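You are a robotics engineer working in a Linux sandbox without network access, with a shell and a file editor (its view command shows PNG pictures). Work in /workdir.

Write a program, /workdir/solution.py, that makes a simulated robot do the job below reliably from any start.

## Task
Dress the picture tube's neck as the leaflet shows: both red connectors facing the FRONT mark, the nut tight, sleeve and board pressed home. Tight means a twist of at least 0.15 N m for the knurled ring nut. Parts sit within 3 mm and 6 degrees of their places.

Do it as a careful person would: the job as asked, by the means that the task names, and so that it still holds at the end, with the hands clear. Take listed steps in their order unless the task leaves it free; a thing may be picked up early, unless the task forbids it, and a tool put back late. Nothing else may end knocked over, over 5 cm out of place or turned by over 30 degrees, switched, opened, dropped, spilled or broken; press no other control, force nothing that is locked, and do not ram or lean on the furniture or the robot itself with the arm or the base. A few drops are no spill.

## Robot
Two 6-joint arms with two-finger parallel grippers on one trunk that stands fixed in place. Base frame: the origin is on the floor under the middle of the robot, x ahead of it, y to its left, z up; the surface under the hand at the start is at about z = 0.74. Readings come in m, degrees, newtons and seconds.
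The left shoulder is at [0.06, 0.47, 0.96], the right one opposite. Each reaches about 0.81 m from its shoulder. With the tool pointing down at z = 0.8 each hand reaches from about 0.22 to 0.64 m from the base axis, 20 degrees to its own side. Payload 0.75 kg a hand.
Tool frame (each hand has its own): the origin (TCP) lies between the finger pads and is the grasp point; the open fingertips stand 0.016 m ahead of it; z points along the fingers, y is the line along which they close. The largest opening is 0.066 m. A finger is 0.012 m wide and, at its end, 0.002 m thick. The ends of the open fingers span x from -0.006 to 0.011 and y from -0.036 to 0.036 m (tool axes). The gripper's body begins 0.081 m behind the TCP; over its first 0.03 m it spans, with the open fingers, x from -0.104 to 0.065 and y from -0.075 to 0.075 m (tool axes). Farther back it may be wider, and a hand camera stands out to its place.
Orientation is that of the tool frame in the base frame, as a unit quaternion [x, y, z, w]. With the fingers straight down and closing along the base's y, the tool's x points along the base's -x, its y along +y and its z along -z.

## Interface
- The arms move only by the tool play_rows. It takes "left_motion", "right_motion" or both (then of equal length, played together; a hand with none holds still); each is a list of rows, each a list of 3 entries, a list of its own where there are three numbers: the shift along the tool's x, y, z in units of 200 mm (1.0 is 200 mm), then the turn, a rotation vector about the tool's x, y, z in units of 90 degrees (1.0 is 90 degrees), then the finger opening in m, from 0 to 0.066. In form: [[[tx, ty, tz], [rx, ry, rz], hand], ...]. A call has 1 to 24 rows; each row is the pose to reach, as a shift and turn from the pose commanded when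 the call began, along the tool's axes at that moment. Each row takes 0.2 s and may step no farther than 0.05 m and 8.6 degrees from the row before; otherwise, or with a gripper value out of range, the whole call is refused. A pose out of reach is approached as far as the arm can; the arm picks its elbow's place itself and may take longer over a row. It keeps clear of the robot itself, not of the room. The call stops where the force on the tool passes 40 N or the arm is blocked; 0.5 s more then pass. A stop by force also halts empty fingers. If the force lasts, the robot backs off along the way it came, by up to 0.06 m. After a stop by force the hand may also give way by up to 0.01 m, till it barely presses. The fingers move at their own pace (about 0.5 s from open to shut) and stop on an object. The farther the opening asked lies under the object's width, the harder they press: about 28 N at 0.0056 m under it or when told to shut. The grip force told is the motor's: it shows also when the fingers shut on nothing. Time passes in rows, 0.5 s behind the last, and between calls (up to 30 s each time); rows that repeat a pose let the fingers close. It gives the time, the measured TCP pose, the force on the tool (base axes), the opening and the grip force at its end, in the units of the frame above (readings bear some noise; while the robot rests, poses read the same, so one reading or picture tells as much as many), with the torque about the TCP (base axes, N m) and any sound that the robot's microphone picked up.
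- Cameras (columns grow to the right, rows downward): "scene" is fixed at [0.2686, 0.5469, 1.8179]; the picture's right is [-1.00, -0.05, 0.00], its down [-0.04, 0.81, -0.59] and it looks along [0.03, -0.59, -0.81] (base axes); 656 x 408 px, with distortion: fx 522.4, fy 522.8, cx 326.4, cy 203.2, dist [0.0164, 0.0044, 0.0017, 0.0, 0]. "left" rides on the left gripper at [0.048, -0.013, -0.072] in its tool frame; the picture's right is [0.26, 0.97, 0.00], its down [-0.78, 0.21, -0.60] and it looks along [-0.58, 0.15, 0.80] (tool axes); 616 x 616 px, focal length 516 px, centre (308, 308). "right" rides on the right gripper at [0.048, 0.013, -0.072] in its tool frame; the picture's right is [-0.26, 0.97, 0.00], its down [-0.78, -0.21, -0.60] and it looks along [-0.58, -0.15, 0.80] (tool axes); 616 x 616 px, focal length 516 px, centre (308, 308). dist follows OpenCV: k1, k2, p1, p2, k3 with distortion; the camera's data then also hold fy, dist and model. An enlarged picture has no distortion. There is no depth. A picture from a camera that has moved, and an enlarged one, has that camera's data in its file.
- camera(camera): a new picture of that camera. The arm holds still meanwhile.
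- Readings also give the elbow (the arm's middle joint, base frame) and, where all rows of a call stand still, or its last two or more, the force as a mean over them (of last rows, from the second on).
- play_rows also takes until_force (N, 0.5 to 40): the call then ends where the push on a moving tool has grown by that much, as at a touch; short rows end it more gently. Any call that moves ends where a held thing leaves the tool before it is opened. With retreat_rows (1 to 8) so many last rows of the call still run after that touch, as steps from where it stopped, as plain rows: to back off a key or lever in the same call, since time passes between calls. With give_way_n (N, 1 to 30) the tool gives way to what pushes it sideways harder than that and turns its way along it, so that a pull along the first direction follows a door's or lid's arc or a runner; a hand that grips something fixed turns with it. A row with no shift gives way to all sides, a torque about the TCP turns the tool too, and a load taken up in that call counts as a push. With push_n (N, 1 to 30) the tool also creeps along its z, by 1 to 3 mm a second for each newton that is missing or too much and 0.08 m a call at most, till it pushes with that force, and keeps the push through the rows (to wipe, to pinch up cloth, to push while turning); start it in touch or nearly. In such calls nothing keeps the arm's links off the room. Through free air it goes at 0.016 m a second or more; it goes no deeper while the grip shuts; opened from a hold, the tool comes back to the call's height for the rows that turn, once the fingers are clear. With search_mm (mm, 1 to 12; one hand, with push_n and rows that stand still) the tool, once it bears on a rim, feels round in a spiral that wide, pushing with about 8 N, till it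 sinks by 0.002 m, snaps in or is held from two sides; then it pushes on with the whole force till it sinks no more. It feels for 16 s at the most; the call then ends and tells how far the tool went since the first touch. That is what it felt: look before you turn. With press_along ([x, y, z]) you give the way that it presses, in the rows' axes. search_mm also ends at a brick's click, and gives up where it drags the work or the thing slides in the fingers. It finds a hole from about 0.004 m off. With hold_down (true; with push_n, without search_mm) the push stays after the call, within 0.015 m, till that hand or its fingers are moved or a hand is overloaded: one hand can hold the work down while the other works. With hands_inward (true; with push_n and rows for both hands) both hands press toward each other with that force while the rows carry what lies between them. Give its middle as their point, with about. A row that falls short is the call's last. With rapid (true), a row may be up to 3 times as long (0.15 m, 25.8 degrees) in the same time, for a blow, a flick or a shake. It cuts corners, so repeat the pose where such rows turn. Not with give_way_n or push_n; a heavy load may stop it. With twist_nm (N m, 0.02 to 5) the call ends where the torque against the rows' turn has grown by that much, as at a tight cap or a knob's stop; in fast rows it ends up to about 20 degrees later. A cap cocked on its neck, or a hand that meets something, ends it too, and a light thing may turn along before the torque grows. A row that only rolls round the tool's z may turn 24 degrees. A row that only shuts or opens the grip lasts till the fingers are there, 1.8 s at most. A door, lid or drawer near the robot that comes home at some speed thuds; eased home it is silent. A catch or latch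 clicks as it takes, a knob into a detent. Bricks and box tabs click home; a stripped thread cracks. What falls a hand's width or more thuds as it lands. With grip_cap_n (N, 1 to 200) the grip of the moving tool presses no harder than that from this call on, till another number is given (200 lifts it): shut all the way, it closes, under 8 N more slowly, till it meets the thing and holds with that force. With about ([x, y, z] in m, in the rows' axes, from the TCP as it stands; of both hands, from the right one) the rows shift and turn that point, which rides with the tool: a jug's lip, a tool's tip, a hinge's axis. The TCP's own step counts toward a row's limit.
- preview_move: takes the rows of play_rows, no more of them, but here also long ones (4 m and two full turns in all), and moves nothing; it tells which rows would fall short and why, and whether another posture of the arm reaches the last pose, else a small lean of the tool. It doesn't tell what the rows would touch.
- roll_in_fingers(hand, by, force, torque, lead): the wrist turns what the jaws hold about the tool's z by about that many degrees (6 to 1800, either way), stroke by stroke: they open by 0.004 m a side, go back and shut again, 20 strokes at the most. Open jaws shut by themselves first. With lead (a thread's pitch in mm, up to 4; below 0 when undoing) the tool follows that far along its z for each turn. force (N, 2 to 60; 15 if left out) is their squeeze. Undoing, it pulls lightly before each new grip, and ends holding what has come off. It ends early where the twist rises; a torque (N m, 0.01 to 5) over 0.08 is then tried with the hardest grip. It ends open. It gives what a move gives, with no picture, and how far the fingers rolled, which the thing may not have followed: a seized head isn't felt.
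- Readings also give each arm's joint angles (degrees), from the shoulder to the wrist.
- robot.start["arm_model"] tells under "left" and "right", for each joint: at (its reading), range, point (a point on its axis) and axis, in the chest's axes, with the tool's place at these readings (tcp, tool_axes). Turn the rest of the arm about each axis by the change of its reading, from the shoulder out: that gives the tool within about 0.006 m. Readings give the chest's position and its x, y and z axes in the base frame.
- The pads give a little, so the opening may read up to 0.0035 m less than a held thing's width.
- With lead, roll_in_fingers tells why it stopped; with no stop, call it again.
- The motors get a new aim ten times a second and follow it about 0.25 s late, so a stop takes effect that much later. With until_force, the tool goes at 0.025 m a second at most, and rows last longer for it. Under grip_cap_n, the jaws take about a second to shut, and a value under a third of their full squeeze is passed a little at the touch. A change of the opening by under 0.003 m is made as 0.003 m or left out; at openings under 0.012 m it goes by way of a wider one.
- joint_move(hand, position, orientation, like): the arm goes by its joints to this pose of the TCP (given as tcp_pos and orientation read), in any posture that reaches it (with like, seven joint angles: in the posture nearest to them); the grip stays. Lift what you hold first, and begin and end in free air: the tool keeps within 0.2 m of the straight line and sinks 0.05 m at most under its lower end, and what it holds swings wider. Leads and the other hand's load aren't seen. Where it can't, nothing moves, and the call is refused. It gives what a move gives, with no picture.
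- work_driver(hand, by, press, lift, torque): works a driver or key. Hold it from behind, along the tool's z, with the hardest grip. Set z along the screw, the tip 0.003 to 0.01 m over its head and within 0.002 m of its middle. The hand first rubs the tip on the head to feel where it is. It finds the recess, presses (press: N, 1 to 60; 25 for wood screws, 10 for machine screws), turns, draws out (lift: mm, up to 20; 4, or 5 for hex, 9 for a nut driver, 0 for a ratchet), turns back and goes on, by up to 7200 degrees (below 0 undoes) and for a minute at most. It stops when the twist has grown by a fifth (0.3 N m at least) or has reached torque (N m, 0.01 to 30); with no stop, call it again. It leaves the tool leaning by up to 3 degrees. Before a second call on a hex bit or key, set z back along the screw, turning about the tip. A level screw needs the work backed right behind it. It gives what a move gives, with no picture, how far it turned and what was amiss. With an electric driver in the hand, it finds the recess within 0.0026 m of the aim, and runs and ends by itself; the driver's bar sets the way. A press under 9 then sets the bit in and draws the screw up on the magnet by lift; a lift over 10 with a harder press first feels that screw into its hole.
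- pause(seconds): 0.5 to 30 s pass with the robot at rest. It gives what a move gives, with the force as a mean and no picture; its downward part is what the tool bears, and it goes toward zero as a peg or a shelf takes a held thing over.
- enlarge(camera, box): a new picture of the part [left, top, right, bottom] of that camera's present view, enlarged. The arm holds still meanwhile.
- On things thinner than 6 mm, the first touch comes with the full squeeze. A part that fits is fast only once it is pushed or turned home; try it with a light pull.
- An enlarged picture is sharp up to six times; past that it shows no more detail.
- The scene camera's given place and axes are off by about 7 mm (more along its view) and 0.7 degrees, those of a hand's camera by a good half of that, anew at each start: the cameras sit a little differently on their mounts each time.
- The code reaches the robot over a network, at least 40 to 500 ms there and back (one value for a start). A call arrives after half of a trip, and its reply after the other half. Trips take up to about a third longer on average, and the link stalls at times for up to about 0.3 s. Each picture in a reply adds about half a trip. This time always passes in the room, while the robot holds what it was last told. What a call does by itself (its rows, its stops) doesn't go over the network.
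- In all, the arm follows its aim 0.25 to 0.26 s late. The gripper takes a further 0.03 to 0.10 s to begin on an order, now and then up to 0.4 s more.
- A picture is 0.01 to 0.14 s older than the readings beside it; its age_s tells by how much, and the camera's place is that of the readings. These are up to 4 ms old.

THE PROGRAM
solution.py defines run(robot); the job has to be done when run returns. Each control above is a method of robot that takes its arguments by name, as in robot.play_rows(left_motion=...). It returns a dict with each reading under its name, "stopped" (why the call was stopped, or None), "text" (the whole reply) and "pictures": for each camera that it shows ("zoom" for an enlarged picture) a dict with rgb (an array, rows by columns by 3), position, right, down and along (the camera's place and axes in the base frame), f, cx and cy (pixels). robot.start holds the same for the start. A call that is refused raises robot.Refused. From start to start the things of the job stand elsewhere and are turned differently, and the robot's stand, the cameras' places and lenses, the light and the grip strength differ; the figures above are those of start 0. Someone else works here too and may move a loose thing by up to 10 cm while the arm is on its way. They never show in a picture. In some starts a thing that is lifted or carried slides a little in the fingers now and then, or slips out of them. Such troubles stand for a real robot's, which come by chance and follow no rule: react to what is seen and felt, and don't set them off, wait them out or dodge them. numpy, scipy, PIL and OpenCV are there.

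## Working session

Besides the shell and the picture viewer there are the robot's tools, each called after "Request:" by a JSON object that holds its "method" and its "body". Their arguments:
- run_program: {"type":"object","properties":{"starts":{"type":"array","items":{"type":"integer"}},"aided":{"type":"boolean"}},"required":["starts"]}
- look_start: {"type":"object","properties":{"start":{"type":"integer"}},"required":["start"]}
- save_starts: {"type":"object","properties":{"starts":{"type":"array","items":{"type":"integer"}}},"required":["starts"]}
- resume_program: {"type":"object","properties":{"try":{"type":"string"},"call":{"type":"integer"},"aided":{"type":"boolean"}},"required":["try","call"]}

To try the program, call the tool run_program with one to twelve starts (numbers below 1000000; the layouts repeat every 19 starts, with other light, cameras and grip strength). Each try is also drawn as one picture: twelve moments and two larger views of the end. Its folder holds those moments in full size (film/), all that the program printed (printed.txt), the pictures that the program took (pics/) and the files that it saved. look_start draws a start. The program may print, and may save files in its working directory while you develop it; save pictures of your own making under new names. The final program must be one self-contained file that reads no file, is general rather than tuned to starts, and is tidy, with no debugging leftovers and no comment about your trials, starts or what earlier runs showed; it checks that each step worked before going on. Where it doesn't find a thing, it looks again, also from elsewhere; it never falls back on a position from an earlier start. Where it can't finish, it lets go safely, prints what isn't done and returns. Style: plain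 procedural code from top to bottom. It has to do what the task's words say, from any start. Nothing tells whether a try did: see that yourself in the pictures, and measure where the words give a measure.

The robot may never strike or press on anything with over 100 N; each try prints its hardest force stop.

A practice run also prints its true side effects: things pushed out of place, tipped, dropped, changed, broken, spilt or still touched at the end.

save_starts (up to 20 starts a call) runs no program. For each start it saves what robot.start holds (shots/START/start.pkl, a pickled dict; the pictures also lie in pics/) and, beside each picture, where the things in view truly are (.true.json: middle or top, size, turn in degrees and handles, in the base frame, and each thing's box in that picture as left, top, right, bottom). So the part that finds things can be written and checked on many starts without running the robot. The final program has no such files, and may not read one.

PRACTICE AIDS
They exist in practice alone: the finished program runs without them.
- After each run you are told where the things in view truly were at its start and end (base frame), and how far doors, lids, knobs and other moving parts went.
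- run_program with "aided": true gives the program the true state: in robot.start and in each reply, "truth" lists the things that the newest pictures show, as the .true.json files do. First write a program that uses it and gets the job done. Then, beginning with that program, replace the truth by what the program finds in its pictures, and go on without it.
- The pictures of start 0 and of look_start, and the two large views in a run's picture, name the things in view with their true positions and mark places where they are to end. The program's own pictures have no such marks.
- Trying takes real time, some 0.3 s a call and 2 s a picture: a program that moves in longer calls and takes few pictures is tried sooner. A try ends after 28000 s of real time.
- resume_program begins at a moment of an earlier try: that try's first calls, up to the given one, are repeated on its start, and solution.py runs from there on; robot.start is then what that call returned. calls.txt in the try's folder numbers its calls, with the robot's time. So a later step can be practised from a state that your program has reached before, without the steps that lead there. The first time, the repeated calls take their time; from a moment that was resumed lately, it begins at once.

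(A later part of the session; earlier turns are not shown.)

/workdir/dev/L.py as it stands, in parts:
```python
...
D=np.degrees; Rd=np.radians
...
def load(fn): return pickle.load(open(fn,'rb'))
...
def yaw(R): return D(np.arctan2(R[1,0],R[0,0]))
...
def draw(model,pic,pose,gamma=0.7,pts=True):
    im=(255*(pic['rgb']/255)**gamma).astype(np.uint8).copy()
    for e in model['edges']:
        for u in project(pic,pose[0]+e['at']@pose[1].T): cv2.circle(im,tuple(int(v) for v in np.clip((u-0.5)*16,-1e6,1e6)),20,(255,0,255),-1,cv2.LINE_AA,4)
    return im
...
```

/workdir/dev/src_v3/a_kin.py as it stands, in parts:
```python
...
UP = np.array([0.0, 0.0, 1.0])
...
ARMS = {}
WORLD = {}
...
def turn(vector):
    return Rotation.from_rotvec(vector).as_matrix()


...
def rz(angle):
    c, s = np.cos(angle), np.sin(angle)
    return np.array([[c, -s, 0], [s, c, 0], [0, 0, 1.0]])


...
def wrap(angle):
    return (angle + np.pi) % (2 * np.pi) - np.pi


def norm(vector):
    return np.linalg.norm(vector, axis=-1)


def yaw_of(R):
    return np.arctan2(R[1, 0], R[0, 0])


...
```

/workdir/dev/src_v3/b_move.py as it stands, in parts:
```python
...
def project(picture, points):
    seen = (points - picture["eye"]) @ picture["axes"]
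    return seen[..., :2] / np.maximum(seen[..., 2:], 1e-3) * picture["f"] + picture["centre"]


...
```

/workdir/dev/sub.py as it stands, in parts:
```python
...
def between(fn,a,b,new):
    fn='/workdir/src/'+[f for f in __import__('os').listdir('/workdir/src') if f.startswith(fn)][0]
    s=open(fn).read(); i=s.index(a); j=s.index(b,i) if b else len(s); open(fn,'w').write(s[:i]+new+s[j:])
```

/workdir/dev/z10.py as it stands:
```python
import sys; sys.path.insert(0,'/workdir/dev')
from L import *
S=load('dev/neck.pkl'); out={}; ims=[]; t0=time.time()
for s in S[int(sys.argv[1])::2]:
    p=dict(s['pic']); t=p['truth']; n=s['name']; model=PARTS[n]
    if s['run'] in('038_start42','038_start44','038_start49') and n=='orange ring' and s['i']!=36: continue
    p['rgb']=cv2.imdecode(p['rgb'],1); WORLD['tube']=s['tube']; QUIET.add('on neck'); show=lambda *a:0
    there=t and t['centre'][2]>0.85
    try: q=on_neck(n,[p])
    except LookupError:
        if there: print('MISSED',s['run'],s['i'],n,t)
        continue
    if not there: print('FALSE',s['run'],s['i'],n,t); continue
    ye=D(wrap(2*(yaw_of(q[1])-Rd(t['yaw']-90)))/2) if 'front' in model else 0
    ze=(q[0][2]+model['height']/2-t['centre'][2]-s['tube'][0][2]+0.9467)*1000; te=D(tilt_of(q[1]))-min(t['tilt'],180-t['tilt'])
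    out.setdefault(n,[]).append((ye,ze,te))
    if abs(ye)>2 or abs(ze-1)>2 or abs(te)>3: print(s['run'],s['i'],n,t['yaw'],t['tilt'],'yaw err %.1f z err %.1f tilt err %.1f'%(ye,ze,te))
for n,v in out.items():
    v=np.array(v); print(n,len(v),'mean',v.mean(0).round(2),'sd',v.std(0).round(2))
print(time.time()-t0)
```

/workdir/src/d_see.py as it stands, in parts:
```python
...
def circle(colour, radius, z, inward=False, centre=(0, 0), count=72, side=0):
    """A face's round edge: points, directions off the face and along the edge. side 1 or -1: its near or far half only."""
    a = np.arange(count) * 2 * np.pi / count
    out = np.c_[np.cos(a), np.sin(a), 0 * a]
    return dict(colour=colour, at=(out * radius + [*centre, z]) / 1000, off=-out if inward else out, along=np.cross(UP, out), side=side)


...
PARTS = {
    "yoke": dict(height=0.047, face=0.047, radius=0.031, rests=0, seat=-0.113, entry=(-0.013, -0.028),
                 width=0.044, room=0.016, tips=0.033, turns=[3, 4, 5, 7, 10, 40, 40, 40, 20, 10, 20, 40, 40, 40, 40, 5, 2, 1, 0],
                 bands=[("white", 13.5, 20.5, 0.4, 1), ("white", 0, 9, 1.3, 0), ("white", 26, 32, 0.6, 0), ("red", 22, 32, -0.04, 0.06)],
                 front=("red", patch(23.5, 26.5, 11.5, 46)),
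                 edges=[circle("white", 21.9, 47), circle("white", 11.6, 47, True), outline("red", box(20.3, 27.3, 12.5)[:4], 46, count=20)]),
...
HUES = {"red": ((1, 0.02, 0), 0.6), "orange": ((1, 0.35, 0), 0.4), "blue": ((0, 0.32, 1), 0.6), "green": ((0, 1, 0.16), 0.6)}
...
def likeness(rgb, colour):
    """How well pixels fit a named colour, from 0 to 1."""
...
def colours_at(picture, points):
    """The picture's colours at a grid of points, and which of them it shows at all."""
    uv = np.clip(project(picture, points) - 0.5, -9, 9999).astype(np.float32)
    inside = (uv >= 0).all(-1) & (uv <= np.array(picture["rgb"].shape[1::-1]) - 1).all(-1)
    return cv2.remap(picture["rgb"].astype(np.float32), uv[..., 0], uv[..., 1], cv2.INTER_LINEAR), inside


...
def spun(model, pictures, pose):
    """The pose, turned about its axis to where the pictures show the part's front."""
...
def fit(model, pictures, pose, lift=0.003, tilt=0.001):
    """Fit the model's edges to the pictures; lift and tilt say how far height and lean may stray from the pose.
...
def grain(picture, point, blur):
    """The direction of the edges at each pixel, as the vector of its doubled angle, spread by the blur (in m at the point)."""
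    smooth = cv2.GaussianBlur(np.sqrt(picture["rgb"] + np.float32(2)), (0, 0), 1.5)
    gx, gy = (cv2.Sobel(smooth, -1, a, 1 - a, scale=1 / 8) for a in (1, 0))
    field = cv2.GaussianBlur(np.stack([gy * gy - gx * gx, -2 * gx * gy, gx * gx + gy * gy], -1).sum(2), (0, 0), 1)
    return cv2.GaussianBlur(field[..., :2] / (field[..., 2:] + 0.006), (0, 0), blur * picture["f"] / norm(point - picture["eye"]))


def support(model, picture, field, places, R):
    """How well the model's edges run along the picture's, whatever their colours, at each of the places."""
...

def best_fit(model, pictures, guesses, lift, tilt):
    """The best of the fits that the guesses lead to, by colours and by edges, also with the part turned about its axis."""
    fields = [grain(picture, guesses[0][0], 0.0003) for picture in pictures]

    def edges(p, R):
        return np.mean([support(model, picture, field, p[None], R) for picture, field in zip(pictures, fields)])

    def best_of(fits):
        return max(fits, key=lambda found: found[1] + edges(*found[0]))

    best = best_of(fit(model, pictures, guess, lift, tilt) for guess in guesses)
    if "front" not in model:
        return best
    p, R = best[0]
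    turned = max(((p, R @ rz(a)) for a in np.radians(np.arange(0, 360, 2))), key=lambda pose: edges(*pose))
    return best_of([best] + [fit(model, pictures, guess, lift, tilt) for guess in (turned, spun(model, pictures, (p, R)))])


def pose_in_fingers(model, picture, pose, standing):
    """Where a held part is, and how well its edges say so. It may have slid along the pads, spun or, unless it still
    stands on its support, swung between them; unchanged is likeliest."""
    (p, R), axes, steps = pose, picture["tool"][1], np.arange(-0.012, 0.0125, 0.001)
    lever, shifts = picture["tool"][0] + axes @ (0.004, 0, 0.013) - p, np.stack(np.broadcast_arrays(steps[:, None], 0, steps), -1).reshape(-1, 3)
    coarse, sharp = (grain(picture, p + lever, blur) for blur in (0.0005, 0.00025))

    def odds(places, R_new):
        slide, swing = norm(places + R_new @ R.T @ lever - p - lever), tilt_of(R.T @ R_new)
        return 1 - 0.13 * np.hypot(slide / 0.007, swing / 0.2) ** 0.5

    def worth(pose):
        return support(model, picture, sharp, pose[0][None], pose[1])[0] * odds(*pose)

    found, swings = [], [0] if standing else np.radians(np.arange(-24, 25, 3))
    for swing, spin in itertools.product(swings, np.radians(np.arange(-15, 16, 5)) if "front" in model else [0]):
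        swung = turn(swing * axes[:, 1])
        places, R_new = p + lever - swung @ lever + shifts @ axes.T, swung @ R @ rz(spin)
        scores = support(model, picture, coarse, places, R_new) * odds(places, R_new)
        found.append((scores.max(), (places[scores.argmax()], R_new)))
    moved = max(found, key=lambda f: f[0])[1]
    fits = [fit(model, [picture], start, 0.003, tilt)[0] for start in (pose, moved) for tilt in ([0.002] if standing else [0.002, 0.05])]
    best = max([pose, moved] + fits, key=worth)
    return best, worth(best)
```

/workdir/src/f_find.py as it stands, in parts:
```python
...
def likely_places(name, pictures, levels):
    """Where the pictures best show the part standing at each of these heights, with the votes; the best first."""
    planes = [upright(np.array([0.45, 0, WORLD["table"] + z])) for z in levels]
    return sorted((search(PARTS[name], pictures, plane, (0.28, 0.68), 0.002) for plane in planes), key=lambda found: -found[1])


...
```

```bash
cd /workdir && cat dev/L.py && cat > dev/z14.py <<'E'
import sys; sys.path.insert(0,'/workdir/dev')
from L import *
S=load('dev/neck.pkl'); ims=[]
want=[('032_start47',22),('032_start51',37),('032_start48',30),('034_start26',51),('038_start54',25),('032_start49',15)]
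for s in S:
    if (s['run'],s['i']) not in want: continue
    p=dict(s['pic']); t=p['truth']; n=s['name']; model=PARTS[n]
    p['rgb']=cv2.imdecode(p['rgb'],1); WORLD['tube']=s['tube']
    cap,axes=s['tube']
    field=grain(p,cap,0.0003)
    best=max((fit(model,[p],(cap+z*UP,axes),0.003,0.03) for z in np.arange(model['seat'],0.003,0.005)),key=lambda f:f[1]+support(model,p,field,f[0][0][None],f[0][1])[0])
    pp,R=best[0]
    print(s['run'],s['i'],n,t['yaw'],'first',D(yaw_of(R)),best[1],support(model,p,field,pp[None],R))
    sc=[support(model,p,field,pp[None],R@rz(a))[0] for a in Rd(np.arange(-60,61,5))]
    print(np.round(sc,2))
    im=p['rgb'].copy()
    for e in model['edges']:
        for u,v in project(p,pp+e['at']@R.T): cv2.circle(im,(int(u),int(v)),1,(255,255,0),-1)
    ims.append(cv2.resize(im,(500,500)))
cv2.imwrite('pics/a.png',np.vstack([np.hstack(ims[:3]),np.hstack(ims[3:6])])[...,::-1])
E
python3 dev/z14.py
```

```text
import glob as _g, pickle, sys, time
for _f in sorted(_g.glob('/workdir/src/[a-y]_*.py')):
    exec(compile(open(_f).read(),_f,'exec'))
np.set_printoptions(precision=4,suppress=True,linewidth=170)
D=np.degrees; Rd=np.radians
def dump(o,fn): pickle.dump(o,open(fn,'wb'))
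def load(fn): return pickle.load(open(fn,'rb'))
def hush(): print('\n'*2500)
NAMES={'yoke':'deflection yoke','sleeve':'magnet sleeve','orange ring':'purity ring','blue ring':'four-pole ring','green ring':'six-pole ring','nut':'knurled ring nut','board':'neck board'}
def yaw(R): return D(np.arctan2(R[1,0],R[0,0]))
def sheet(*a,**k):
    import common; common.sheet(*a,**k)
def draw(model,pic,pose,gamma=0.7,pts=True):
    im=(255*(pic['rgb']/255)**gamma).astype(np.uint8).copy()
    for e in model['edges']:
        for u in project(pic,pose[0]+e['at']@pose[1].T): cv2.circle(im,tuple(int(v) for v in np.clip((u-0.5)*16,-1e6,1e6)),20,(255,0,255),-1,cv2.LINE_AA,4)
    return im
def resid(model,pics,pose):
    out=[]
    for e in model['edges']:
        r=[]
        for p in pics:
            lv,n,m=edge_planes(e,p,*pose,0.0012)
            if not len(m): r.append('  -  '); continue
            i=np.array([np.argmin(norm(e['at']@pose[1].T-l)) for l in lv]); o=np.sum((e['off']@pose[1].T)[i]*n,1)
            r.append('%5.2f(%d)'%(np.median(-m/o)*1000,len(m)))
        out.append(e['colour'][:3]+' '+' '.join(r))
    return out
def save_world(fn='world.pkl'): dump((ARMS,{k:v for k,v in WORLD.items() if k!='robot'}),fn)
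def load_world(fn):
    A,W=load(fn); r=WORLD.get('robot'); old={h:dict(a) for h,a in ARMS.items()}
    ARMS.clear(); ARMS.update(A); WORLD.update(W)
    for h in old:
        for k in ('read','aim','opening','force','slack'): ARMS[h][k]=old[h][k]
SHOWN=[]; FITS=[]
def say(*a): print(*a)
def show(model,pic,pose,name=''):
    SHOWN.append(draw(model,pic,pose))
    FITS.append((name,{k:v for k,v in pic.items() if k!='arm'},pose))
def truth(name,cam='scene'):
    r=WORLD['robot'].camera(camera=cam)
    for t in r.get('truth') or []:
        if t['name']==NAMES[name]: return t
def state(arm,r=None,tag=''):
    p,R=where(arm); a=as_true(arm,*arm['aim'])[0]; cap=WORLD['tube'][0]
    print(tag,'tcp-cap',((p-cap)*1000).round(1),'lag',((p-a)*1000).round(1),'F',arm['force'].round(1),'open %.1f'%(arm['opening']*1000),r and r['stopped'],r and r.get('sound',''))
def finish(cols=5,scale=0.5):
    if SHOWN: sheet(SHOWN,'shown.png',cols,scale)
    dump(FITS,'fits.pkl'); hush()
def state(arm,r=None,tag=''):
    p,R=where(arm); a=as_true(arm,*arm['aim'])[0]; cap=WORLD['tube'][0]
    extra=[l for l in r['text'].split('\n') if not l.startswith(('time','left','right','chest','stops so'))] if r else ''
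    print(tag,((p-cap)*1000).round(1),'lag',((p-a)*1000).round(1),'F',arm['force'].round(0),'o %.1f'%(arm['opening']*1000),extra or '')
def checkpoint(tag):
    r=note(WORLD['robot'].pause(seconds=0.5)); print('CHECKPOINT',tag,r['time'])
    W={k:v for k,v in WORLD.items() if k not in('robot','close')}; W['pictures']=[{k:v for k,v in p.items() if k not in('looks','spots','matches')} for p in W['pictures']]
    dump((ARMS,W),'/workdir/dev/ck_%s.pkl'%tag)
def restore(robot,tag):
    A,W=load('/workdir/dev/ck_%s.pkl'%tag); ARMS.clear(); ARMS.update(A); WORLD.clear(); WORLD.update(W); WORLD['robot']=robot
QUIET=set()
def say(*a):
    if a[0].strip() not in QUIET: print(*a)
QUIET={'settle'}
def state(arm,tag=''):
    p,R=where(arm); a,Ra=as_true(arm,*arm['aim']); cap=WORLD['tube'][0]
    print('  ',tag,((p-cap)*1000).round(1),'lag',((p-a)*1000).round(1),D(turn_of(R@Ra.T))[2].round(1),'F',arm['force'].round(0),'o %.1f'%(arm['opening']*1000))
def show(model,pic,pose,name=''):
    SHOWN.append(cv2.putText(cv2.resize(draw(model,pic,pose),(308,308),interpolation=cv2.INTER_AREA),str(len(SHOWN)),(3,15),0,0.5,(255,255,0),1))
    FITS.append((name,dict({k:v for k,v in pic.items() if k!='arm'},truth=TRUTH[0],by=sys._getframe(1).f_code.co_name),pose)); print('#%d'%(len(SHOWN)-1),end='')
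def snap(tag):
    r=note(WORLD['robot'].pause(seconds=0.5)); print('CHECKPOINT',tag,r['time'])
    W={k:v for k,v in WORLD.items() if k!='robot'}
    if 'pictures' in W: W['pictures']=[{k:v for k,v in p.items() if k not in('looks','spots','matches','arm')} for p in W['pictures']]
    if PICS.get('id')==id(WORLD.get('pictures')): W['pictures']=PICS['fn']
    else: PICS.update(id=id(WORLD.get('pictures')),fn='ck_%s.pkl'%tag)
    dump((ARMS,W),'ck_%s.pkl'%tag)
PICS={}
def restore(robot,folder,tag):
    A,W=load('%s/ck_%s.pkl'%(folder,tag))
    if isinstance(W.get('pictures'),str): W['pictures']=load(folder+'/'+W['pictures'])[1]['pictures']
    ARMS.clear(); ARMS.update(A); WORLD.clear(); WORLD.update(W); WORLD['robot']=robot
def told(name):
    r=WORLD['robot'].camera(camera='scene')
    for t in r.get('truth') or []:
        if t['name']==NAMES[name]: print('TRUTH',name,t['centre'],t['yaw'],'tilt',t['tilt'])
def mounted(name): snap(name.split()[0])
TROUBLES=[]
def trouble(name,e):
    import traceback; print('TROUBLE',[f.name for f in traceback.extract_tb(e.__traceback__)])
    TROUBLES.append(name); snap('trouble%d'%len(TROUBLES)); told(name)
def dev_run(robot):
    import traceback
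    try: run(robot)
    except Exception: print('CRASH',traceback.format_exc())
    finally: finish(8,1)
TRUTH=[None]
032_start47 22 orange ring -89.0 first -179.52371653156106 0.49019607843137253 [0.4224]
[0.34 0.34 0.36 0.32 0.34 0.35 0.34 0.34 0.31 0.33 0.32 0.32 0.42 0.32 0.32 0.35 0.34 0.34 0.34 0.35 0.32 0.34 0.43 0.33 0.32]
032_start48 30 green ring -87.0 first -177.93381406615154 0.47058823529411764 [0.4324]
[0.38 0.36 0.36 0.35 0.36 0.39 0.42 0.41 0.37 0.4  0.35 0.39 0.43 0.38 0.39 0.39 0.39 0.36 0.41 0.4  0.34 0.42 0.47 0.38 0.39]
032_start49 15 yoke -89.0 first -178.95458505437324 0.24509803921568626 [0.4898]
[0.36 0.38 0.39 0.37 0.37 0.35 0.34 0.35 0.36 0.35 0.35 0.37 0.49 0.38 0.38 0.38 0.36 0.35 0.34 0.38 0.36 0.39 0.38 0.34 0.29]
032_start51 37 green ring -89.0 first 177.98038464192467 0.4117647058823529 [0.4271]
[0.36 0.37 0.36 0.33 0.34 0.32 0.33 0.36 0.36 0.37 0.34 0.35 0.43 0.37 0.35 0.37 0.37 0.35 0.35 0.39 0.34 0.35 0.45 0.38 0.34]
034_start26 51 green ring -134.0 first 135.81887419372364 0.45588235294117646 [0.4407]
[0.35 0.34 0.35 0.35 0.37 0.35 0.41 0.37 0.37 0.35 0.35 0.43 0.44 0.35 0.42 0.38 0.37 0.36 0.37 0.36 0.35 0.44 0.46 0.35 0.37]
038_start54 25 orange ring -97.0 first -175.60329821167645 0.4264705882352941 [0.3586]
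[0.24 0.28 0.3  0.32 0.3  0.32 0.34 0.28 0.3  0.34 0.33 0.29 0.36 0.37 0.28 0.27 0.28 0.28 0.27 0.32 0.33 0.28 0.35 0.3  0.24]
```

View /workdir/pics/a.png

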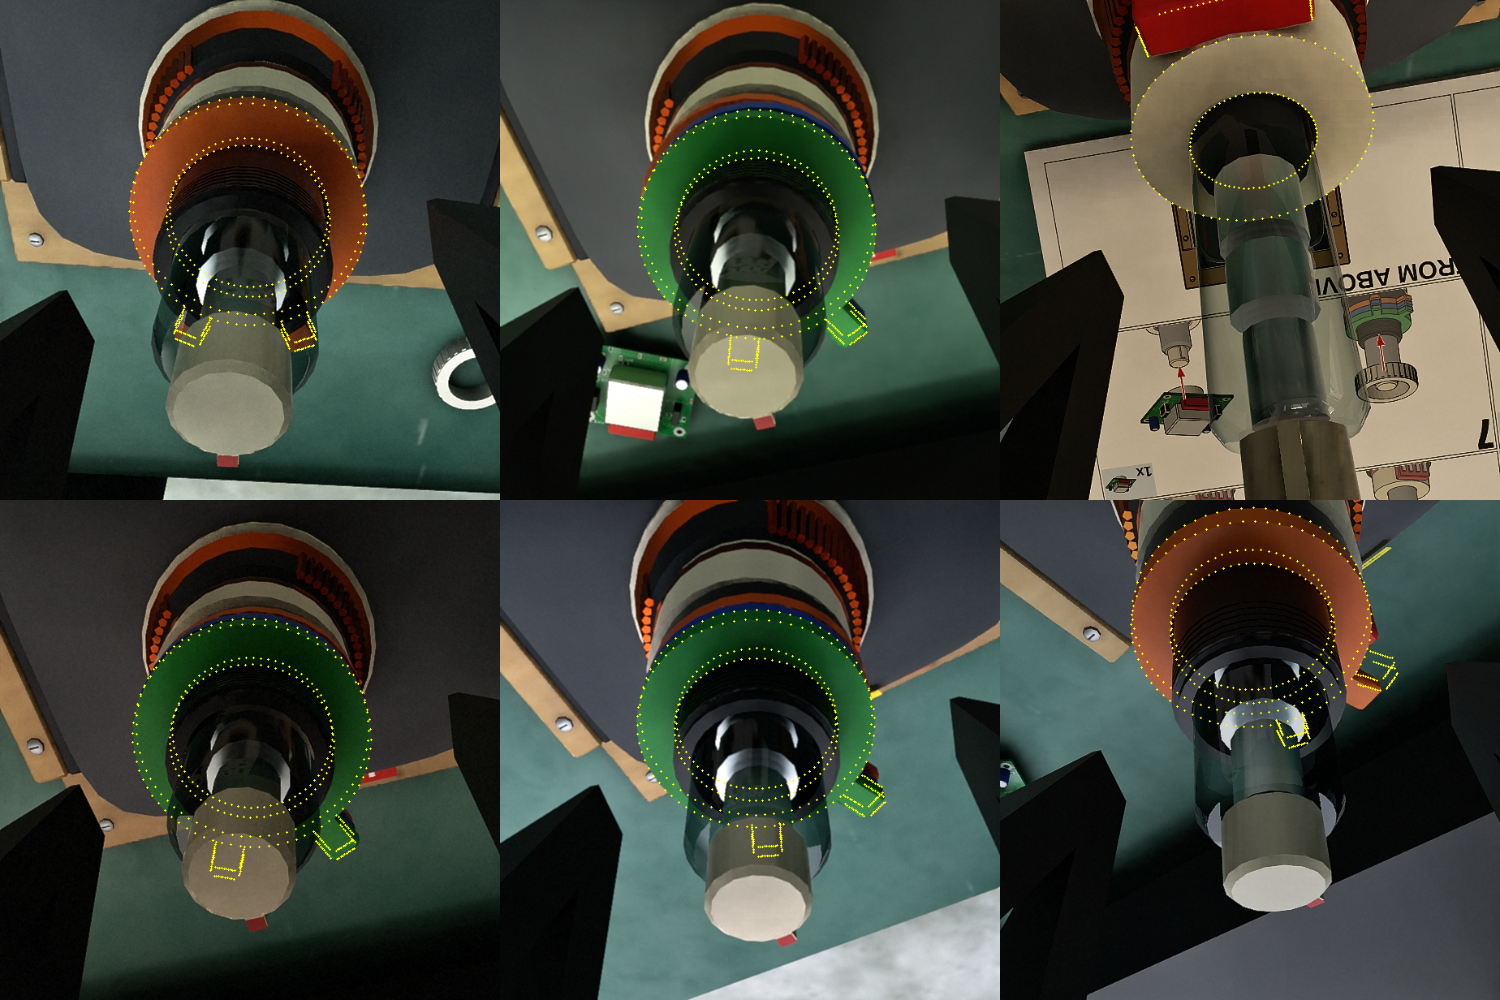

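```bash
cd /workdir && cat > /tmp/e1.py <<'E'
import sys; sys.path.insert(0,'/workdir/dev')
from sub import *
between('d','def best_fit(','def pose_in_fingers(','''def best_fit(model, pictures, guesses, lift, tilt):
    """The best of the fits that the guesses lead to, also with the part turned about its axis, and how well it agrees.
    A ring with one tab hidden fits two ways, so the first guess's turn is preferred."""
    fields = [grain(picture, guesses[0][0], 0.0003) for picture in pictures]

    def edges(p, R):
        return np.mean([support(model, picture, field, p[None], R) for picture, field in zip(pictures, fields)])

    def worth(p, R):
        if "front" not in model:
            return edges(p, R)
        colour, points = model["front"]
        front = np.mean([likeness(colours_at(picture, (p + points @ R.T)[None])[0], colour) for picture in pictures])
        return edges(p, R) + 0.2 * front - 0.1 * min(abs(wrap(yaw_of(R) - yaw_of(guesses[0][1]))), 0.9)

    def best_of(fits):
        return max(fits, key=lambda found: 0.5 * found[1] + worth(*found[0]))

    best = best_of(fit(model, pictures, guess, lift, tilt) for guess in guesses)
    if "front" in model:
        p, R = best[0]
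        turned = max(((p, R @ rz(a)) for a in np.radians(np.arange(0, 360, 2))), key=lambda pose: worth(*pose))
        best = best_of([best, fit(model, pictures, turned, lift, tilt)])
    return best[0], (best[1] + edges(*best[0])) / 2


''')
E
python3 /tmp/e1.py; cat dev/sub.py; sed -i 's/if abs(ye)>2 or/out.setdefault(n+" agree",[]).append((AG[0],AG[0],AG[0]))\n    if abs(ye)>2 or/' dev/z10.py
python3 - <<'E'
s=open('/workdir/dev/z10.py').read()
s=s.replace("S=load(","AG=[0]; _bf=best_fit\ndef best_fit(*a):\n    r=_bf(*a); AG[0]=r[1]; AG[1:]=[r[0]]; return r\nS=load(")
s=s.replace("if there: print('MISSED',s['run'],s['i'],n,t)","print('MISSED' if there else 'absent',s['run'],s['i'],n,round(AG[0],2),round(norm((AG[1][0]-s['tube'][0])[:2])*1000,1))")
s=s.replace("'sd',v.std(0).round(2)","'sd',v.std(0).round(2),'min',v.min(0).round(2)")
open('/workdir/dev/z10.py','w').write(s)
E
nproc; (python3 dev/z10.py 0 > /tmp/o0 2>&1 & python3 dev/z10.py 1 > /tmp/o1 2>&1; wait); cat /tmp/o0 /tmp/o1
```

```text
def sub(fn,a,b):
    fn='/workdir/src/'+[f for f in __import__('os').listdir('/workdir/src') if f.startswith(fn)][0]
    s=open(fn).read(); assert s.count(a)==1,(fn,a,s.count(a)); open(fn,'w').write(s.replace(a,b))
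def between(fn,a,b,new):
    fn='/workdir/src/'+[f for f in __import__('os').listdir('/workdir/src') if f.startswith(fn)][0]
    s=open(fn).read(); i=s.index(a); j=s.index(b,i) if b else len(s); open(fn,'w').write(s[:i]+new+s[j:])
2
#0#1#2#3#4#5#6#7#8#9#10#11#12#13#14#15#16#17#18#19#20#21#22#23#24#25#26#27#28#29#30#31#32#33032_start51 37 green ring -89.0 0 yaw err -3.0 z err 1.9 tilt err 1.1
#34#35#36#37#38#39#40#41#42#43#44#45#46#47#48#49#50#51#52Traceback (most recent call last):
  File "/workdir/dev/z10.py", line 12, in <module>
    try: q=on_neck(n,[p])
           ~~~~~~~^^^^^^^
  File "/workdir/src/h_job.py", line 74, in on_neck
    raise LookupError(f"the {name} is not to be seen on the neck")
LookupError: the yoke is not to be seen on the neck

During handling of the above exception, another exception occurred:

Traceback (most recent call last):
  File "/workdir/dev/z10.py", line 14, in <module>
    print('MISSED' if there else 'absent',s['run'],s['i'],n,round(AG[0],2),round(norm((AG[1][0]-s['tube'][0])[:2])*1000,1))
                                                                                       ~~^^^
IndexError: list index out of range
#0#1#2#3#4#5#6#7032_start41 47 board -90.0 0 yaw err 0.3 z err 3.1 tilt err 2.4
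#8#9#10#11032_start42 54 board -91.0 0 yaw err -3.4 z err 0.5 tilt err 0.5
#12#13#14#15#16#17#18#19032_start45 48 board -134.0 0 yaw err 2.2 z err 3.8 tilt err 1.4
#20#21#22#23#24#25#26#27#28#29#30#31#32#33#34#35#36#37#38#39#40#41#42#43#44#45#46#47#48#49#50#51Traceback (most recent call last):
  File "/workdir/dev/z10.py", line 12, in <module>
    try: q=on_neck(n,[p])
           ~~~~~~~^^^^^^^
  File "/workdir/src/h_job.py", line 74, in on_neck
    raise LookupError(f"the {name} is not to be seen on the neck")
LookupError: the yoke is not to be seen on the neck

During handling of the above exception, another exception occurred:

Traceback (most recent call last):
  File "/workdir/dev/z10.py", line 14, in <module>
    print('MISSED' if there else 'absent',s['run'],s['i'],n,round(AG[0],2),round(norm((AG[1][0]-s['tube'][0])[:2])*1000,1))
                                                                                       ~~^^^
IndexError: list index out of range
```

```bash
cd /workdir && python3 - <<'E'
s=open('/workdir/dev/z10.py').read()
s=s.replace("return r\nS=load(","return r\nimport L; L.best_fit=best_fit; L.show=lambda *a:0\nS=load(")
open('/workdir/dev/z10.py','w').write(s)
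E
(python3 dev/z10.py 0 > /tmp/o0 2>&1 & python3 dev/z10.py 1 > /tmp/o1 2>&1; wait); cat /tmp/o0 /tmp/o1
```

```text
032_start51 37 green ring -89.0 0 yaw err -3.0 z err 1.9 tilt err 1.1
absent 034_start42 5 yoke 0.15 0.5
absent 034_start42 7 yoke 0.13 1.5
absent 034_start42 9 yoke 0.16 1.6
absent 034_start42 11 yoke 0.15 0.6
absent 034_start42 13 yoke 0.15 1.0
absent 034_start42 15 yoke 0.12 1.0
absent 034_start42 17 yoke 0.12 1.1
absent 034_start42 19 yoke 0.16 0.9
absent 034_start42 21 yoke 0.13 0.4
absent 034_start42 23 yoke 0.14 1.5
absent 034_start42 25 yoke 0.15 1.4
absent 034_start42 27 yoke 0.12 0.1
absent 034_start42 29 yoke 0.16 0.3
absent 034_start42 31 yoke 0.12 1.5
absent 034_start42 33 yoke 0.15 2.1
absent 034_start42 35 yoke 0.13 2.2
absent 034_start42 37 yoke 0.13 2.9
absent 034_start42 39 yoke 0.12 2.3
absent 034_start42 41 yoke 0.14 1.0
absent 034_start42 43 yoke 0.16 1.1
absent 034_start42 45 yoke 0.16 1.0
absent 034_start49 24 sleeve 0.12 0.3
absent 034_start49 26 sleeve 0.13 1.8
MISSED 038_start42 36 orange ring 0.22 1.0
038_start52 25 orange ring -88.0 0 yaw err -2.3 z err 0.7 tilt err 1.2
038_start54 25 orange ring -97.0 0 yaw err 11.4 z err 1.0 tilt err 0.4
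absent 038_start56 117 board 0.12 5.7
absent 038_start56 123 board 0.11 2.4
absent 038_start56 130 board 0.09 2.8
yoke 21 mean [-0.45  1.79  0.59] sd [0.85 0.4  0.33] min [-1.86  1.1   0.04]
yoke agree 21 mean [0.62 0.62 0.62] sd [0.07 0.07 0.07] min [0.48 0.48 0.48]
orange ring 20 mean [0.62 1.05 0.44] sd [2.57 0.35 0.33] min [-2.27  0.59  0.13]
orange ring agree 20 mean [0.47 0.47 0.47] sd [0.02 0.02 0.02] min [0.41 0.41 0.41]
green ring 18 mean [-0.23  0.97  0.52] sd [0.84 0.44 0.33] min [-3.02  0.42  0.12]
green ring agree 18 mean [0.52 0.52 0.52] sd [0.04 0.04 0.04] min [0.44 0.44 0.44]
nut 24 mean [0.   0.35 0.28] sd [0.   0.36 0.16] min [ 0.   -0.2   0.05]
nut agree 24 mean [0.68 0.68 0.68] sd [0.07 0.07 0.07] min [0.59 0.59 0.59]
sleeve 9 mean [0.   1.47 1.25] sd [0.   0.41 0.79] min [0.   0.68 0.22]
sleeve agree 9 mean [0.44 0.44 0.44] sd [0.04 0.04 0.04] min [0.37 0.37 0.37]
blue ring 6 mean [-0.16  0.79  0.44] sd [0.49 0.27 0.27] min [-0.86  0.5   0.06]
blue ring agree 6 mean [0.52 0.52 0.52] sd [0.04 0.04 0.04] min [0.44 0.44 0.44]
board 5 mean [0.09 0.78 0.88] sd [0.37 0.43 0.17] min [-0.32 -0.01  0.62]
board agree 5 mean [0.63 0.63 0.63] sd [0.08 0.08 0.08] min [0.47 0.47 0.47]
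164.15030646324158
032_start41 47 board -90.0 0 yaw err 0.3 z err 3.1 tilt err 2.4
032_start42 54 board -91.0 0 yaw err -3.4 z err 0.5 tilt err 0.5
032_start45 48 board -134.0 0 yaw err 2.2 z err 3.8 tilt err 1.4
absent 034_start42 4 yoke 0.12 1.2
absent 034_start42 6 yoke 0.14 1.2
absent 034_start42 8 yoke 0.16 1.1
absent 034_start42 10 yoke 0.13 0.4
absent 034_start42 12 yoke 0.13 0.5
absent 034_start42 14 yoke 0.13 1.3
absent 034_start42 16 yoke 0.14 0.6
absent 034_start42 18 yoke 0.12 1.0
absent 034_start42 20 yoke 0.16 0.9
absent 034_start42 22 yoke 0.12 1.8
absent 034_start42 24 yoke 0.15 1.5
absent 034_start42 26 yoke 0.17 1.1
absent 034_start42 28 yoke 0.16 1.1
absent 034_start42 30 yoke 0.12 1.6
absent 034_start42 32 yoke 0.16 2.0
absent 034_start42 34 yoke 0.14 1.6
absent 034_start42 36 yoke 0.15 1.7
absent 034_start42 38 yoke 0.16 1.0
absent 034_start42 40 yoke 0.14 1.7
absent 034_start42 42 yoke 0.13 3.0
absent 034_start42 44 yoke 0.15 1.2
absent 034_start49 25 sleeve 0.11 1.3
absent 034_start49 27 sleeve 0.13 1.7
034_start56 21 orange ring -89.0 15 yaw err -2.2 z err 1.1 tilt err 1.8
038_start52 68 board -90.0 0 yaw err -0.2 z err -1.7 tilt err 1.8
absent 038_start56 114 board 0.08 5.0
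absent 038_start56 120 board 0.1 4.1
absent 038_start56 127 board 0.09 4.6
sleeve 20 mean [0.   1.48 1.23] sd [0.   0.37 0.89] min [0.   0.76 0.18]
sleeve agree 20 mean [0.43 0.43 0.43] sd [0.05 0.05 0.05] min [0.34 0.34 0.34]
blue ring 19 mean [0.06 0.73 0.7 ] sd [0.46 0.49 0.44] min [-1.11 -0.12  0.17]
blue ring agree 19 mean [0.53 0.53 0.53] sd [0.03 0.03 0.03] min [0.47 0.47 0.47]
nut 23 mean [0.   0.52 0.25] sd [0.   0.52 0.13] min [ 0.   -0.42  0.06]
nut agree 23 mean [0.69 0.69 0.69] sd [0.03 0.03 0.03] min [0.64 0.64 0.64]
board 16 mean [0.39 1.27 1.01] sd [1.27 1.2  0.52] min [-3.39 -1.69  0.45]
board agree 16 mean [0.64 0.64 0.64] sd [0.11 0.11 0.11] min [0.4 0.4 0.4]
yoke 10 mean [-0.35  1.93  0.53] sd [0.81 0.26 0.4 ] min [-1.21  1.61  0.14]
yoke agree 10 mean [0.59 0.59 0.59] sd [0.08 0.08 0.08] min [0.39 0.39 0.39]
orange ring 8 mean [-0.47  1.1   0.7 ] sd [0.93 0.27 0.6 ] min [-2.21  0.53  0.14]
orange ring agree 8 mean [0.5 0.5 0.5] sd [0.05 0.05 0.05] min [0.44 0.44 0.44]
green ring 6 mean [-0.04  0.77  0.48] sd [0.46 0.31 0.34] min [-0.93  0.41  0.16]
green ring agree 6 mean [0.51 0.51 0.51] sd [0.03 0.03 0.03] min [0.46 0.46 0.46]
153.96267247200012
```

```bash
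cd /workdir && cat > dev/z14.py <<'E'
import sys; sys.path.insert(0,'/workdir/dev')
from L import *
S=load('dev/neck.pkl'); ims=[]
want=[('038_start54',25),('038_start42',36)]
for s in S:
    if (s['run'],s['i']) not in want: continue
    p=dict(s['pic']); t=p['truth']; n=s['name']; model=PARTS[n]
    p['rgb']=cv2.imdecode(p['rgb'],1); WORLD['tube']=s['tube']
    cap,axes=s['tube']
    field=grain(p,cap,0.0003)
    guesses = [(cap + z * UP, axes) for z in np.arange(model["seat"], 0.003, 0.005)]
    guesses += [(cap + (model["entry"][0] - 0.005) * UP, turn(0.3 * rz(a)[:, 0]) @ axes) for a in np.arange(8) * np.pi / 4]
    best=best_fit(model,[p],guesses,0.003,0.03)
    pp,R=best[0]
    print(s['run'],s['i'],n,t,'first',D(yaw_of(R)),best[1],support(model,p,field,pp[None],R))
    A=Rd(np.arange(-20,21,2))
    print(np.round([support(model,p,field,pp[None],R@rz(a))[0] for a in A],2))
    print(np.round([likeness(colours_at(p,(pp+model['front'][1]@(R@rz(a)).T)[None])[0],'orange').mean() for a in A],2))
    ims.append(draw(model,p,(pp,R)))
    ims.append(np.repeat((255*likeness(p['rgb'].astype(np.float32),'orange')).astype(np.uint8)[...,None],3,2))
cv2.imwrite('pics/a.png',np.vstack([np.hstack(ims[:2]),np.hstack(ims[2:])])[...,::-1])
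E
python3 dev/z14.py
```

```text
038_start42 36 orange ring {'name': 'purity ring', 'centre': [0.454, -0.01, 0.908], 'size': [0.044, 0.051, 0.004], 'yaw': -86.0, 'tilt': 22, 'foot_top_z': [0.894, 0.922]} first -176.0341060895805 0.22078984489836256 [0.2489]
[0.25 0.23 0.24 0.24 0.23 0.25 0.23 0.24 0.24 0.23 0.25 0.23 0.24 0.24 0.23 0.25 0.23 0.24 0.24 0.23 0.25]
[0. 0. 0. 0. 0. 0. 0. 0. 0. 0. 0. 0. 0. 0. 0. 0. 0. 0. 0. 0. 0.]
038_start54 25 orange ring {'name': 'purity ring', 'centre': [0.354, -0.109, 0.891], 'size': [0.044, 0.051, 0.004], 'yaw': -97.0, 'tilt': 0, 'foot_top_z': [0.889, 0.893]} first -175.60329821167645 0.40526247425200834 [0.3586]
[0.3  0.33 0.35 0.35 0.36 0.33 0.3  0.3  0.29 0.32 0.36 0.37 0.37 0.36 0.32 0.28 0.28 0.27 0.26 0.26 0.28]
[0.04 0.06 0.08 0.12 0.16 0.14 0.21 0.21 0.18 0.17 0.15 0.12 0.06 0.02 0.   0.   0.   0.   0.   0.   0.  ]
```

View /workdir/pics/a.png

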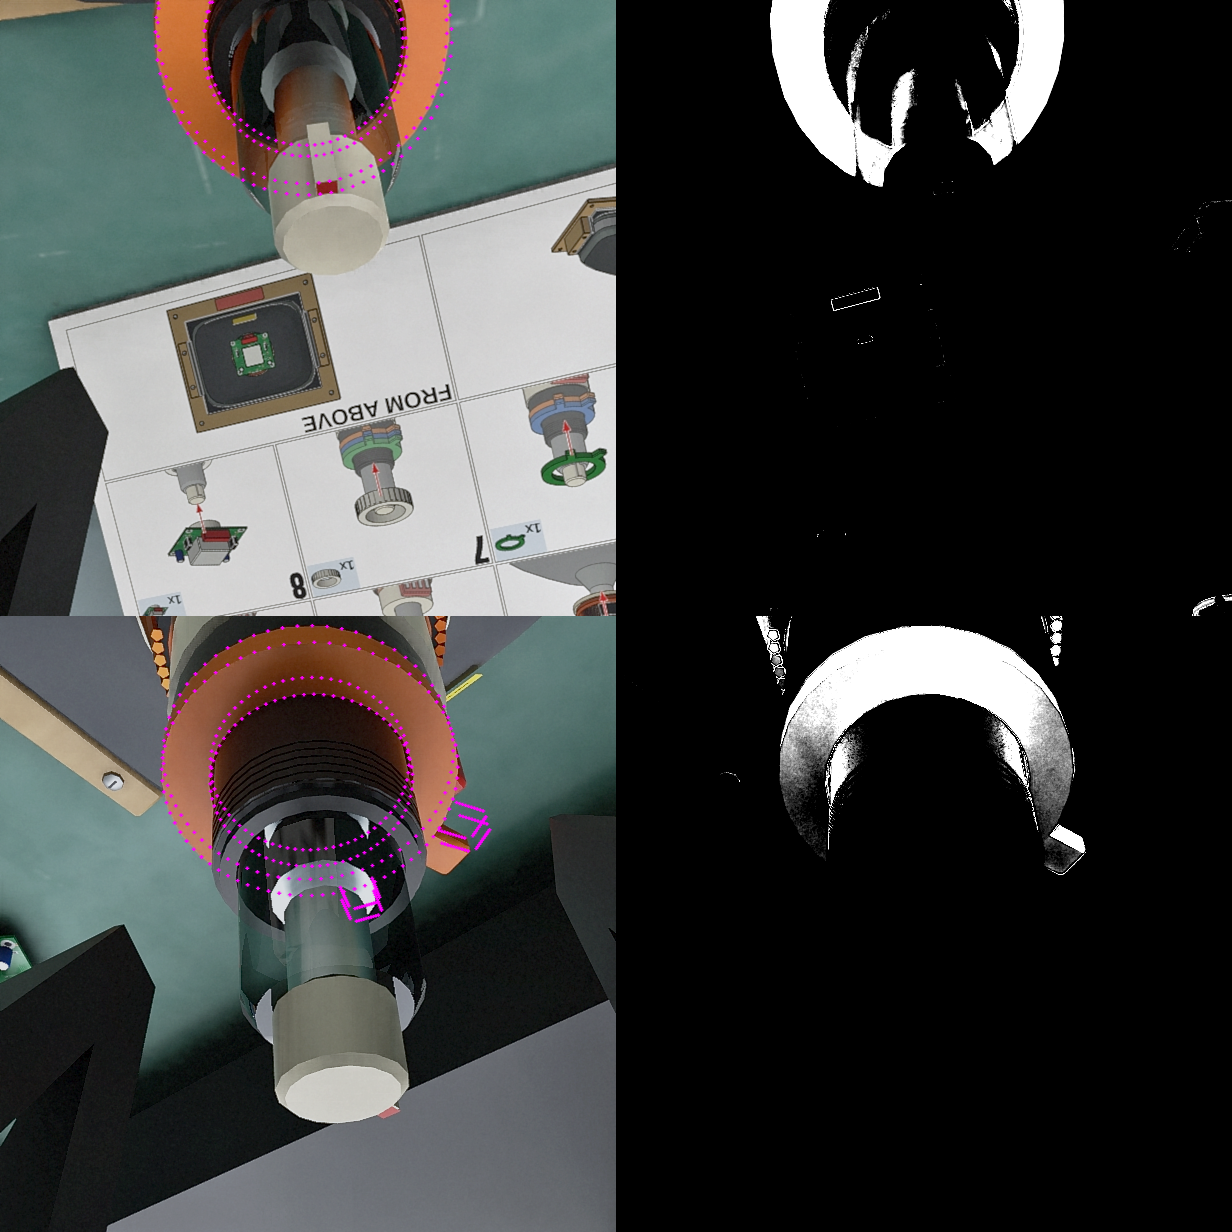

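```bash
cd /workdir && cat dev/v2.py; ls runs | tail -60 | tr '\n' ' '; cat > dev/z15.py <<'E'
import sys; sys.path.insert(0,'/workdir/dev')
from L import *
import L, glob
for f in sorted(glob.glob('runs/03[248]_start*/ck_stock.pkl'))[::2]:
    A,W=load(f); ARMS.clear(); ARMS.update(A); WORLD.clear(); WORLD.update(W)
    out=[]
    for pal in (0.4,0.5,0.6):
        HUES['orange']=((1,0.35,0),pal)
        pose,v=likely_places('orange ring',W['pictures'],{0,0.018})[0]
        out.append('%s %.1f %.0f'%(pose[0].round(3),v,yaw(spun(PARTS['orange ring'],W['pictures'],pose)[1])))
    print(f[5:16],out)
E
python3 dev/z15.py
```

```text
import sys; sys.path.insert(0,'/workdir/dev')
from L import *
import glob
for fn in sorted(glob.glob('/workdir/dev/w??.pkl')):
    if len(sys.argv)>1 and fn[-6:-4] not in sys.argv[1:]: continue
    ARMS.clear(); WORLD.clear(); load_world(fn); t0=time.time(); WORLD['done']=[]; balance(WORLD['pictures'])
    cap=WORLD['tube'][0]
    for a in ARMS.values(): a['knows_neck']=norm((cap-a['shoulder'])[:2])<0.66
    out=[]
    for name in PARTS:
        legs=[]
        if __import__('os').environ.get('ONLY','') not in name: del WORLD['loose'][name]; WORLD['done'].append(name); continue
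        try:
            for k in range(5):
                leg=plan(name); legs.append('%s%.0f/%.0f(%.0f)'%(leg['arm']['name'][0],D(leg['lean']),D(leg['turn']),leg['cost']))
                if leg['spot'] is None: break
                WORLD['loose'][name]=(leg['spot'],rz(leg['heading']-leg['turn']))
        except RuntimeError as e: legs.append('FAIL')
        del WORLD['loose'][name]; WORLD['done'].append(name)
        out.append(name[:3]+':'+'>'.join(legs))
    print(fn[-6:-4],*['%.2f'%norm((cap-a['shoulder'])[:2]) for a in ARMS.values()],' '.join(out),'%.0fs'%(time.time()-t0),flush=True)
023_start21 024_start21 025_start21 026_start21 027_start21 028_start21 029_start23 029_start26 029_start31 029_start35 030_start23 030_start26 030_start31 030_start35 031_start38 031_start39 032_start40 032_start41 032_start42 032_start43 032_start44 032_start45 032_start46 032_start47 032_start48 032_start49 032_start51 032_start56 033_start41 034_start23 034_start26 034_start41 034_start42 034_start43 034_start44 034_start45 034_start46 034_start47 034_start48 034_start49 034_start56 035_start23 036_start23 037_start1 037_start11 037_start13 037_start16 037_start2 037_start4 037_start6 037_start9 038_start42 038_start44 038_start49 038_start50 038_start52 038_start53 038_start54 038_start56 039_start49 032_start40 ['[ 0.543 -0.501  0.758] 6.9 -142', '[ 0.543 -0.501  0.758] 6.7 -142', '[ 0.543 -0.501  0.758] 6.6 -142']
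032_start42 ['[ 0.503 -0.331  0.758] 12.2 174', '[ 0.503 -0.331  0.758] 11.0 172', '[ 0.505 -0.331  0.758] 6.9 172']
032_start44 ['[ 0.573 -0.317  0.76 ] 11.9 -164', '[ 0.575 -0.317  0.76 ] 11.1 -166', '[ 0.575 -0.317  0.76 ] 10.6 -164']
032_start46 ['[ 0.525 -0.445  0.759] 7.9 -160', '[ 0.525 -0.445  0.759] 7.6 -160', '[ 0.525 -0.445  0.759] 7.4 -162']
032_start48 ['[ 0.369 -0.387  0.756] 11.3 174', '[ 0.369 -0.389  0.756] 11.1 170', '[ 0.369 -0.389  0.756] 11.0 170']
032_start51 ['[ 0.431 -0.403  0.756] 10.7 -176', '[ 0.431 -0.403  0.756] 3.3 -176', '[ 0.475 -0.265  0.738] 1.5 -84']
034_start23 ['[ 0.503 -0.331  0.759] 12.4 176', '[ 0.503 -0.331  0.759] 11.6 176', '[ 0.505 -0.331  0.759] 8.2 174']
034_start41 ['[ 0.489 -0.353  0.757] 14.6 -160', '[ 0.489 -0.353  0.757] 14.1 -160', '[ 0.489 -0.353  0.757] 11.7 -162']
034_start43 ['[ 0.447 -0.495  0.761] 7.3 178', '[ 0.445 -0.495  0.761] 6.8 178', '[ 0.445 -0.495  0.761] 2.5 176']
034_start45 ['[ 0.253 -0.493  0.76 ] 5.4 176', '[ 0.255 -0.493  0.76 ] 5.4 176', '[ 0.255 -0.493  0.76 ] 5.4 176']
034_start47 ['[ 0.419 -0.449  0.757] 9.2 -168', '[ 0.419 -0.449  0.757] 7.5 -168', '[ 0.441 -0.307  0.739] 1.0 -82']
034_start49 ['[ 0.553 -0.429  0.758] 5.7 -162', '[ 0.553 -0.429  0.758] 4.1 -162', '[0.499 0.085 0.74 ] 1.0 12']
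038_start42 ['[ 0.503 -0.329  0.758] 12.2 178', '[ 0.503 -0.329  0.758] 11.4 176', '[ 0.503 -0.329  0.758] 7.7 174']
038_start49 ['[ 0.553 -0.429  0.758] 5.7 -162', '[ 0.553 -0.429  0.758] 4.1 -162', '[0.499 0.085 0.74 ] 0.9 14']
038_start52 ['[ 0.497 -0.417  0.758] 10.2 -156', '[ 0.497 -0.417  0.758] 10.0 -156', '[ 0.497 -0.417  0.758] 8.4 -158']
038_start54 ['[ 0.399 -0.397  0.757] 12.1 -166', '[ 0.399 -0.397  0.757] 11.8 -166', '[ 0.399 -0.399  0.757] 10.7 -170']
```

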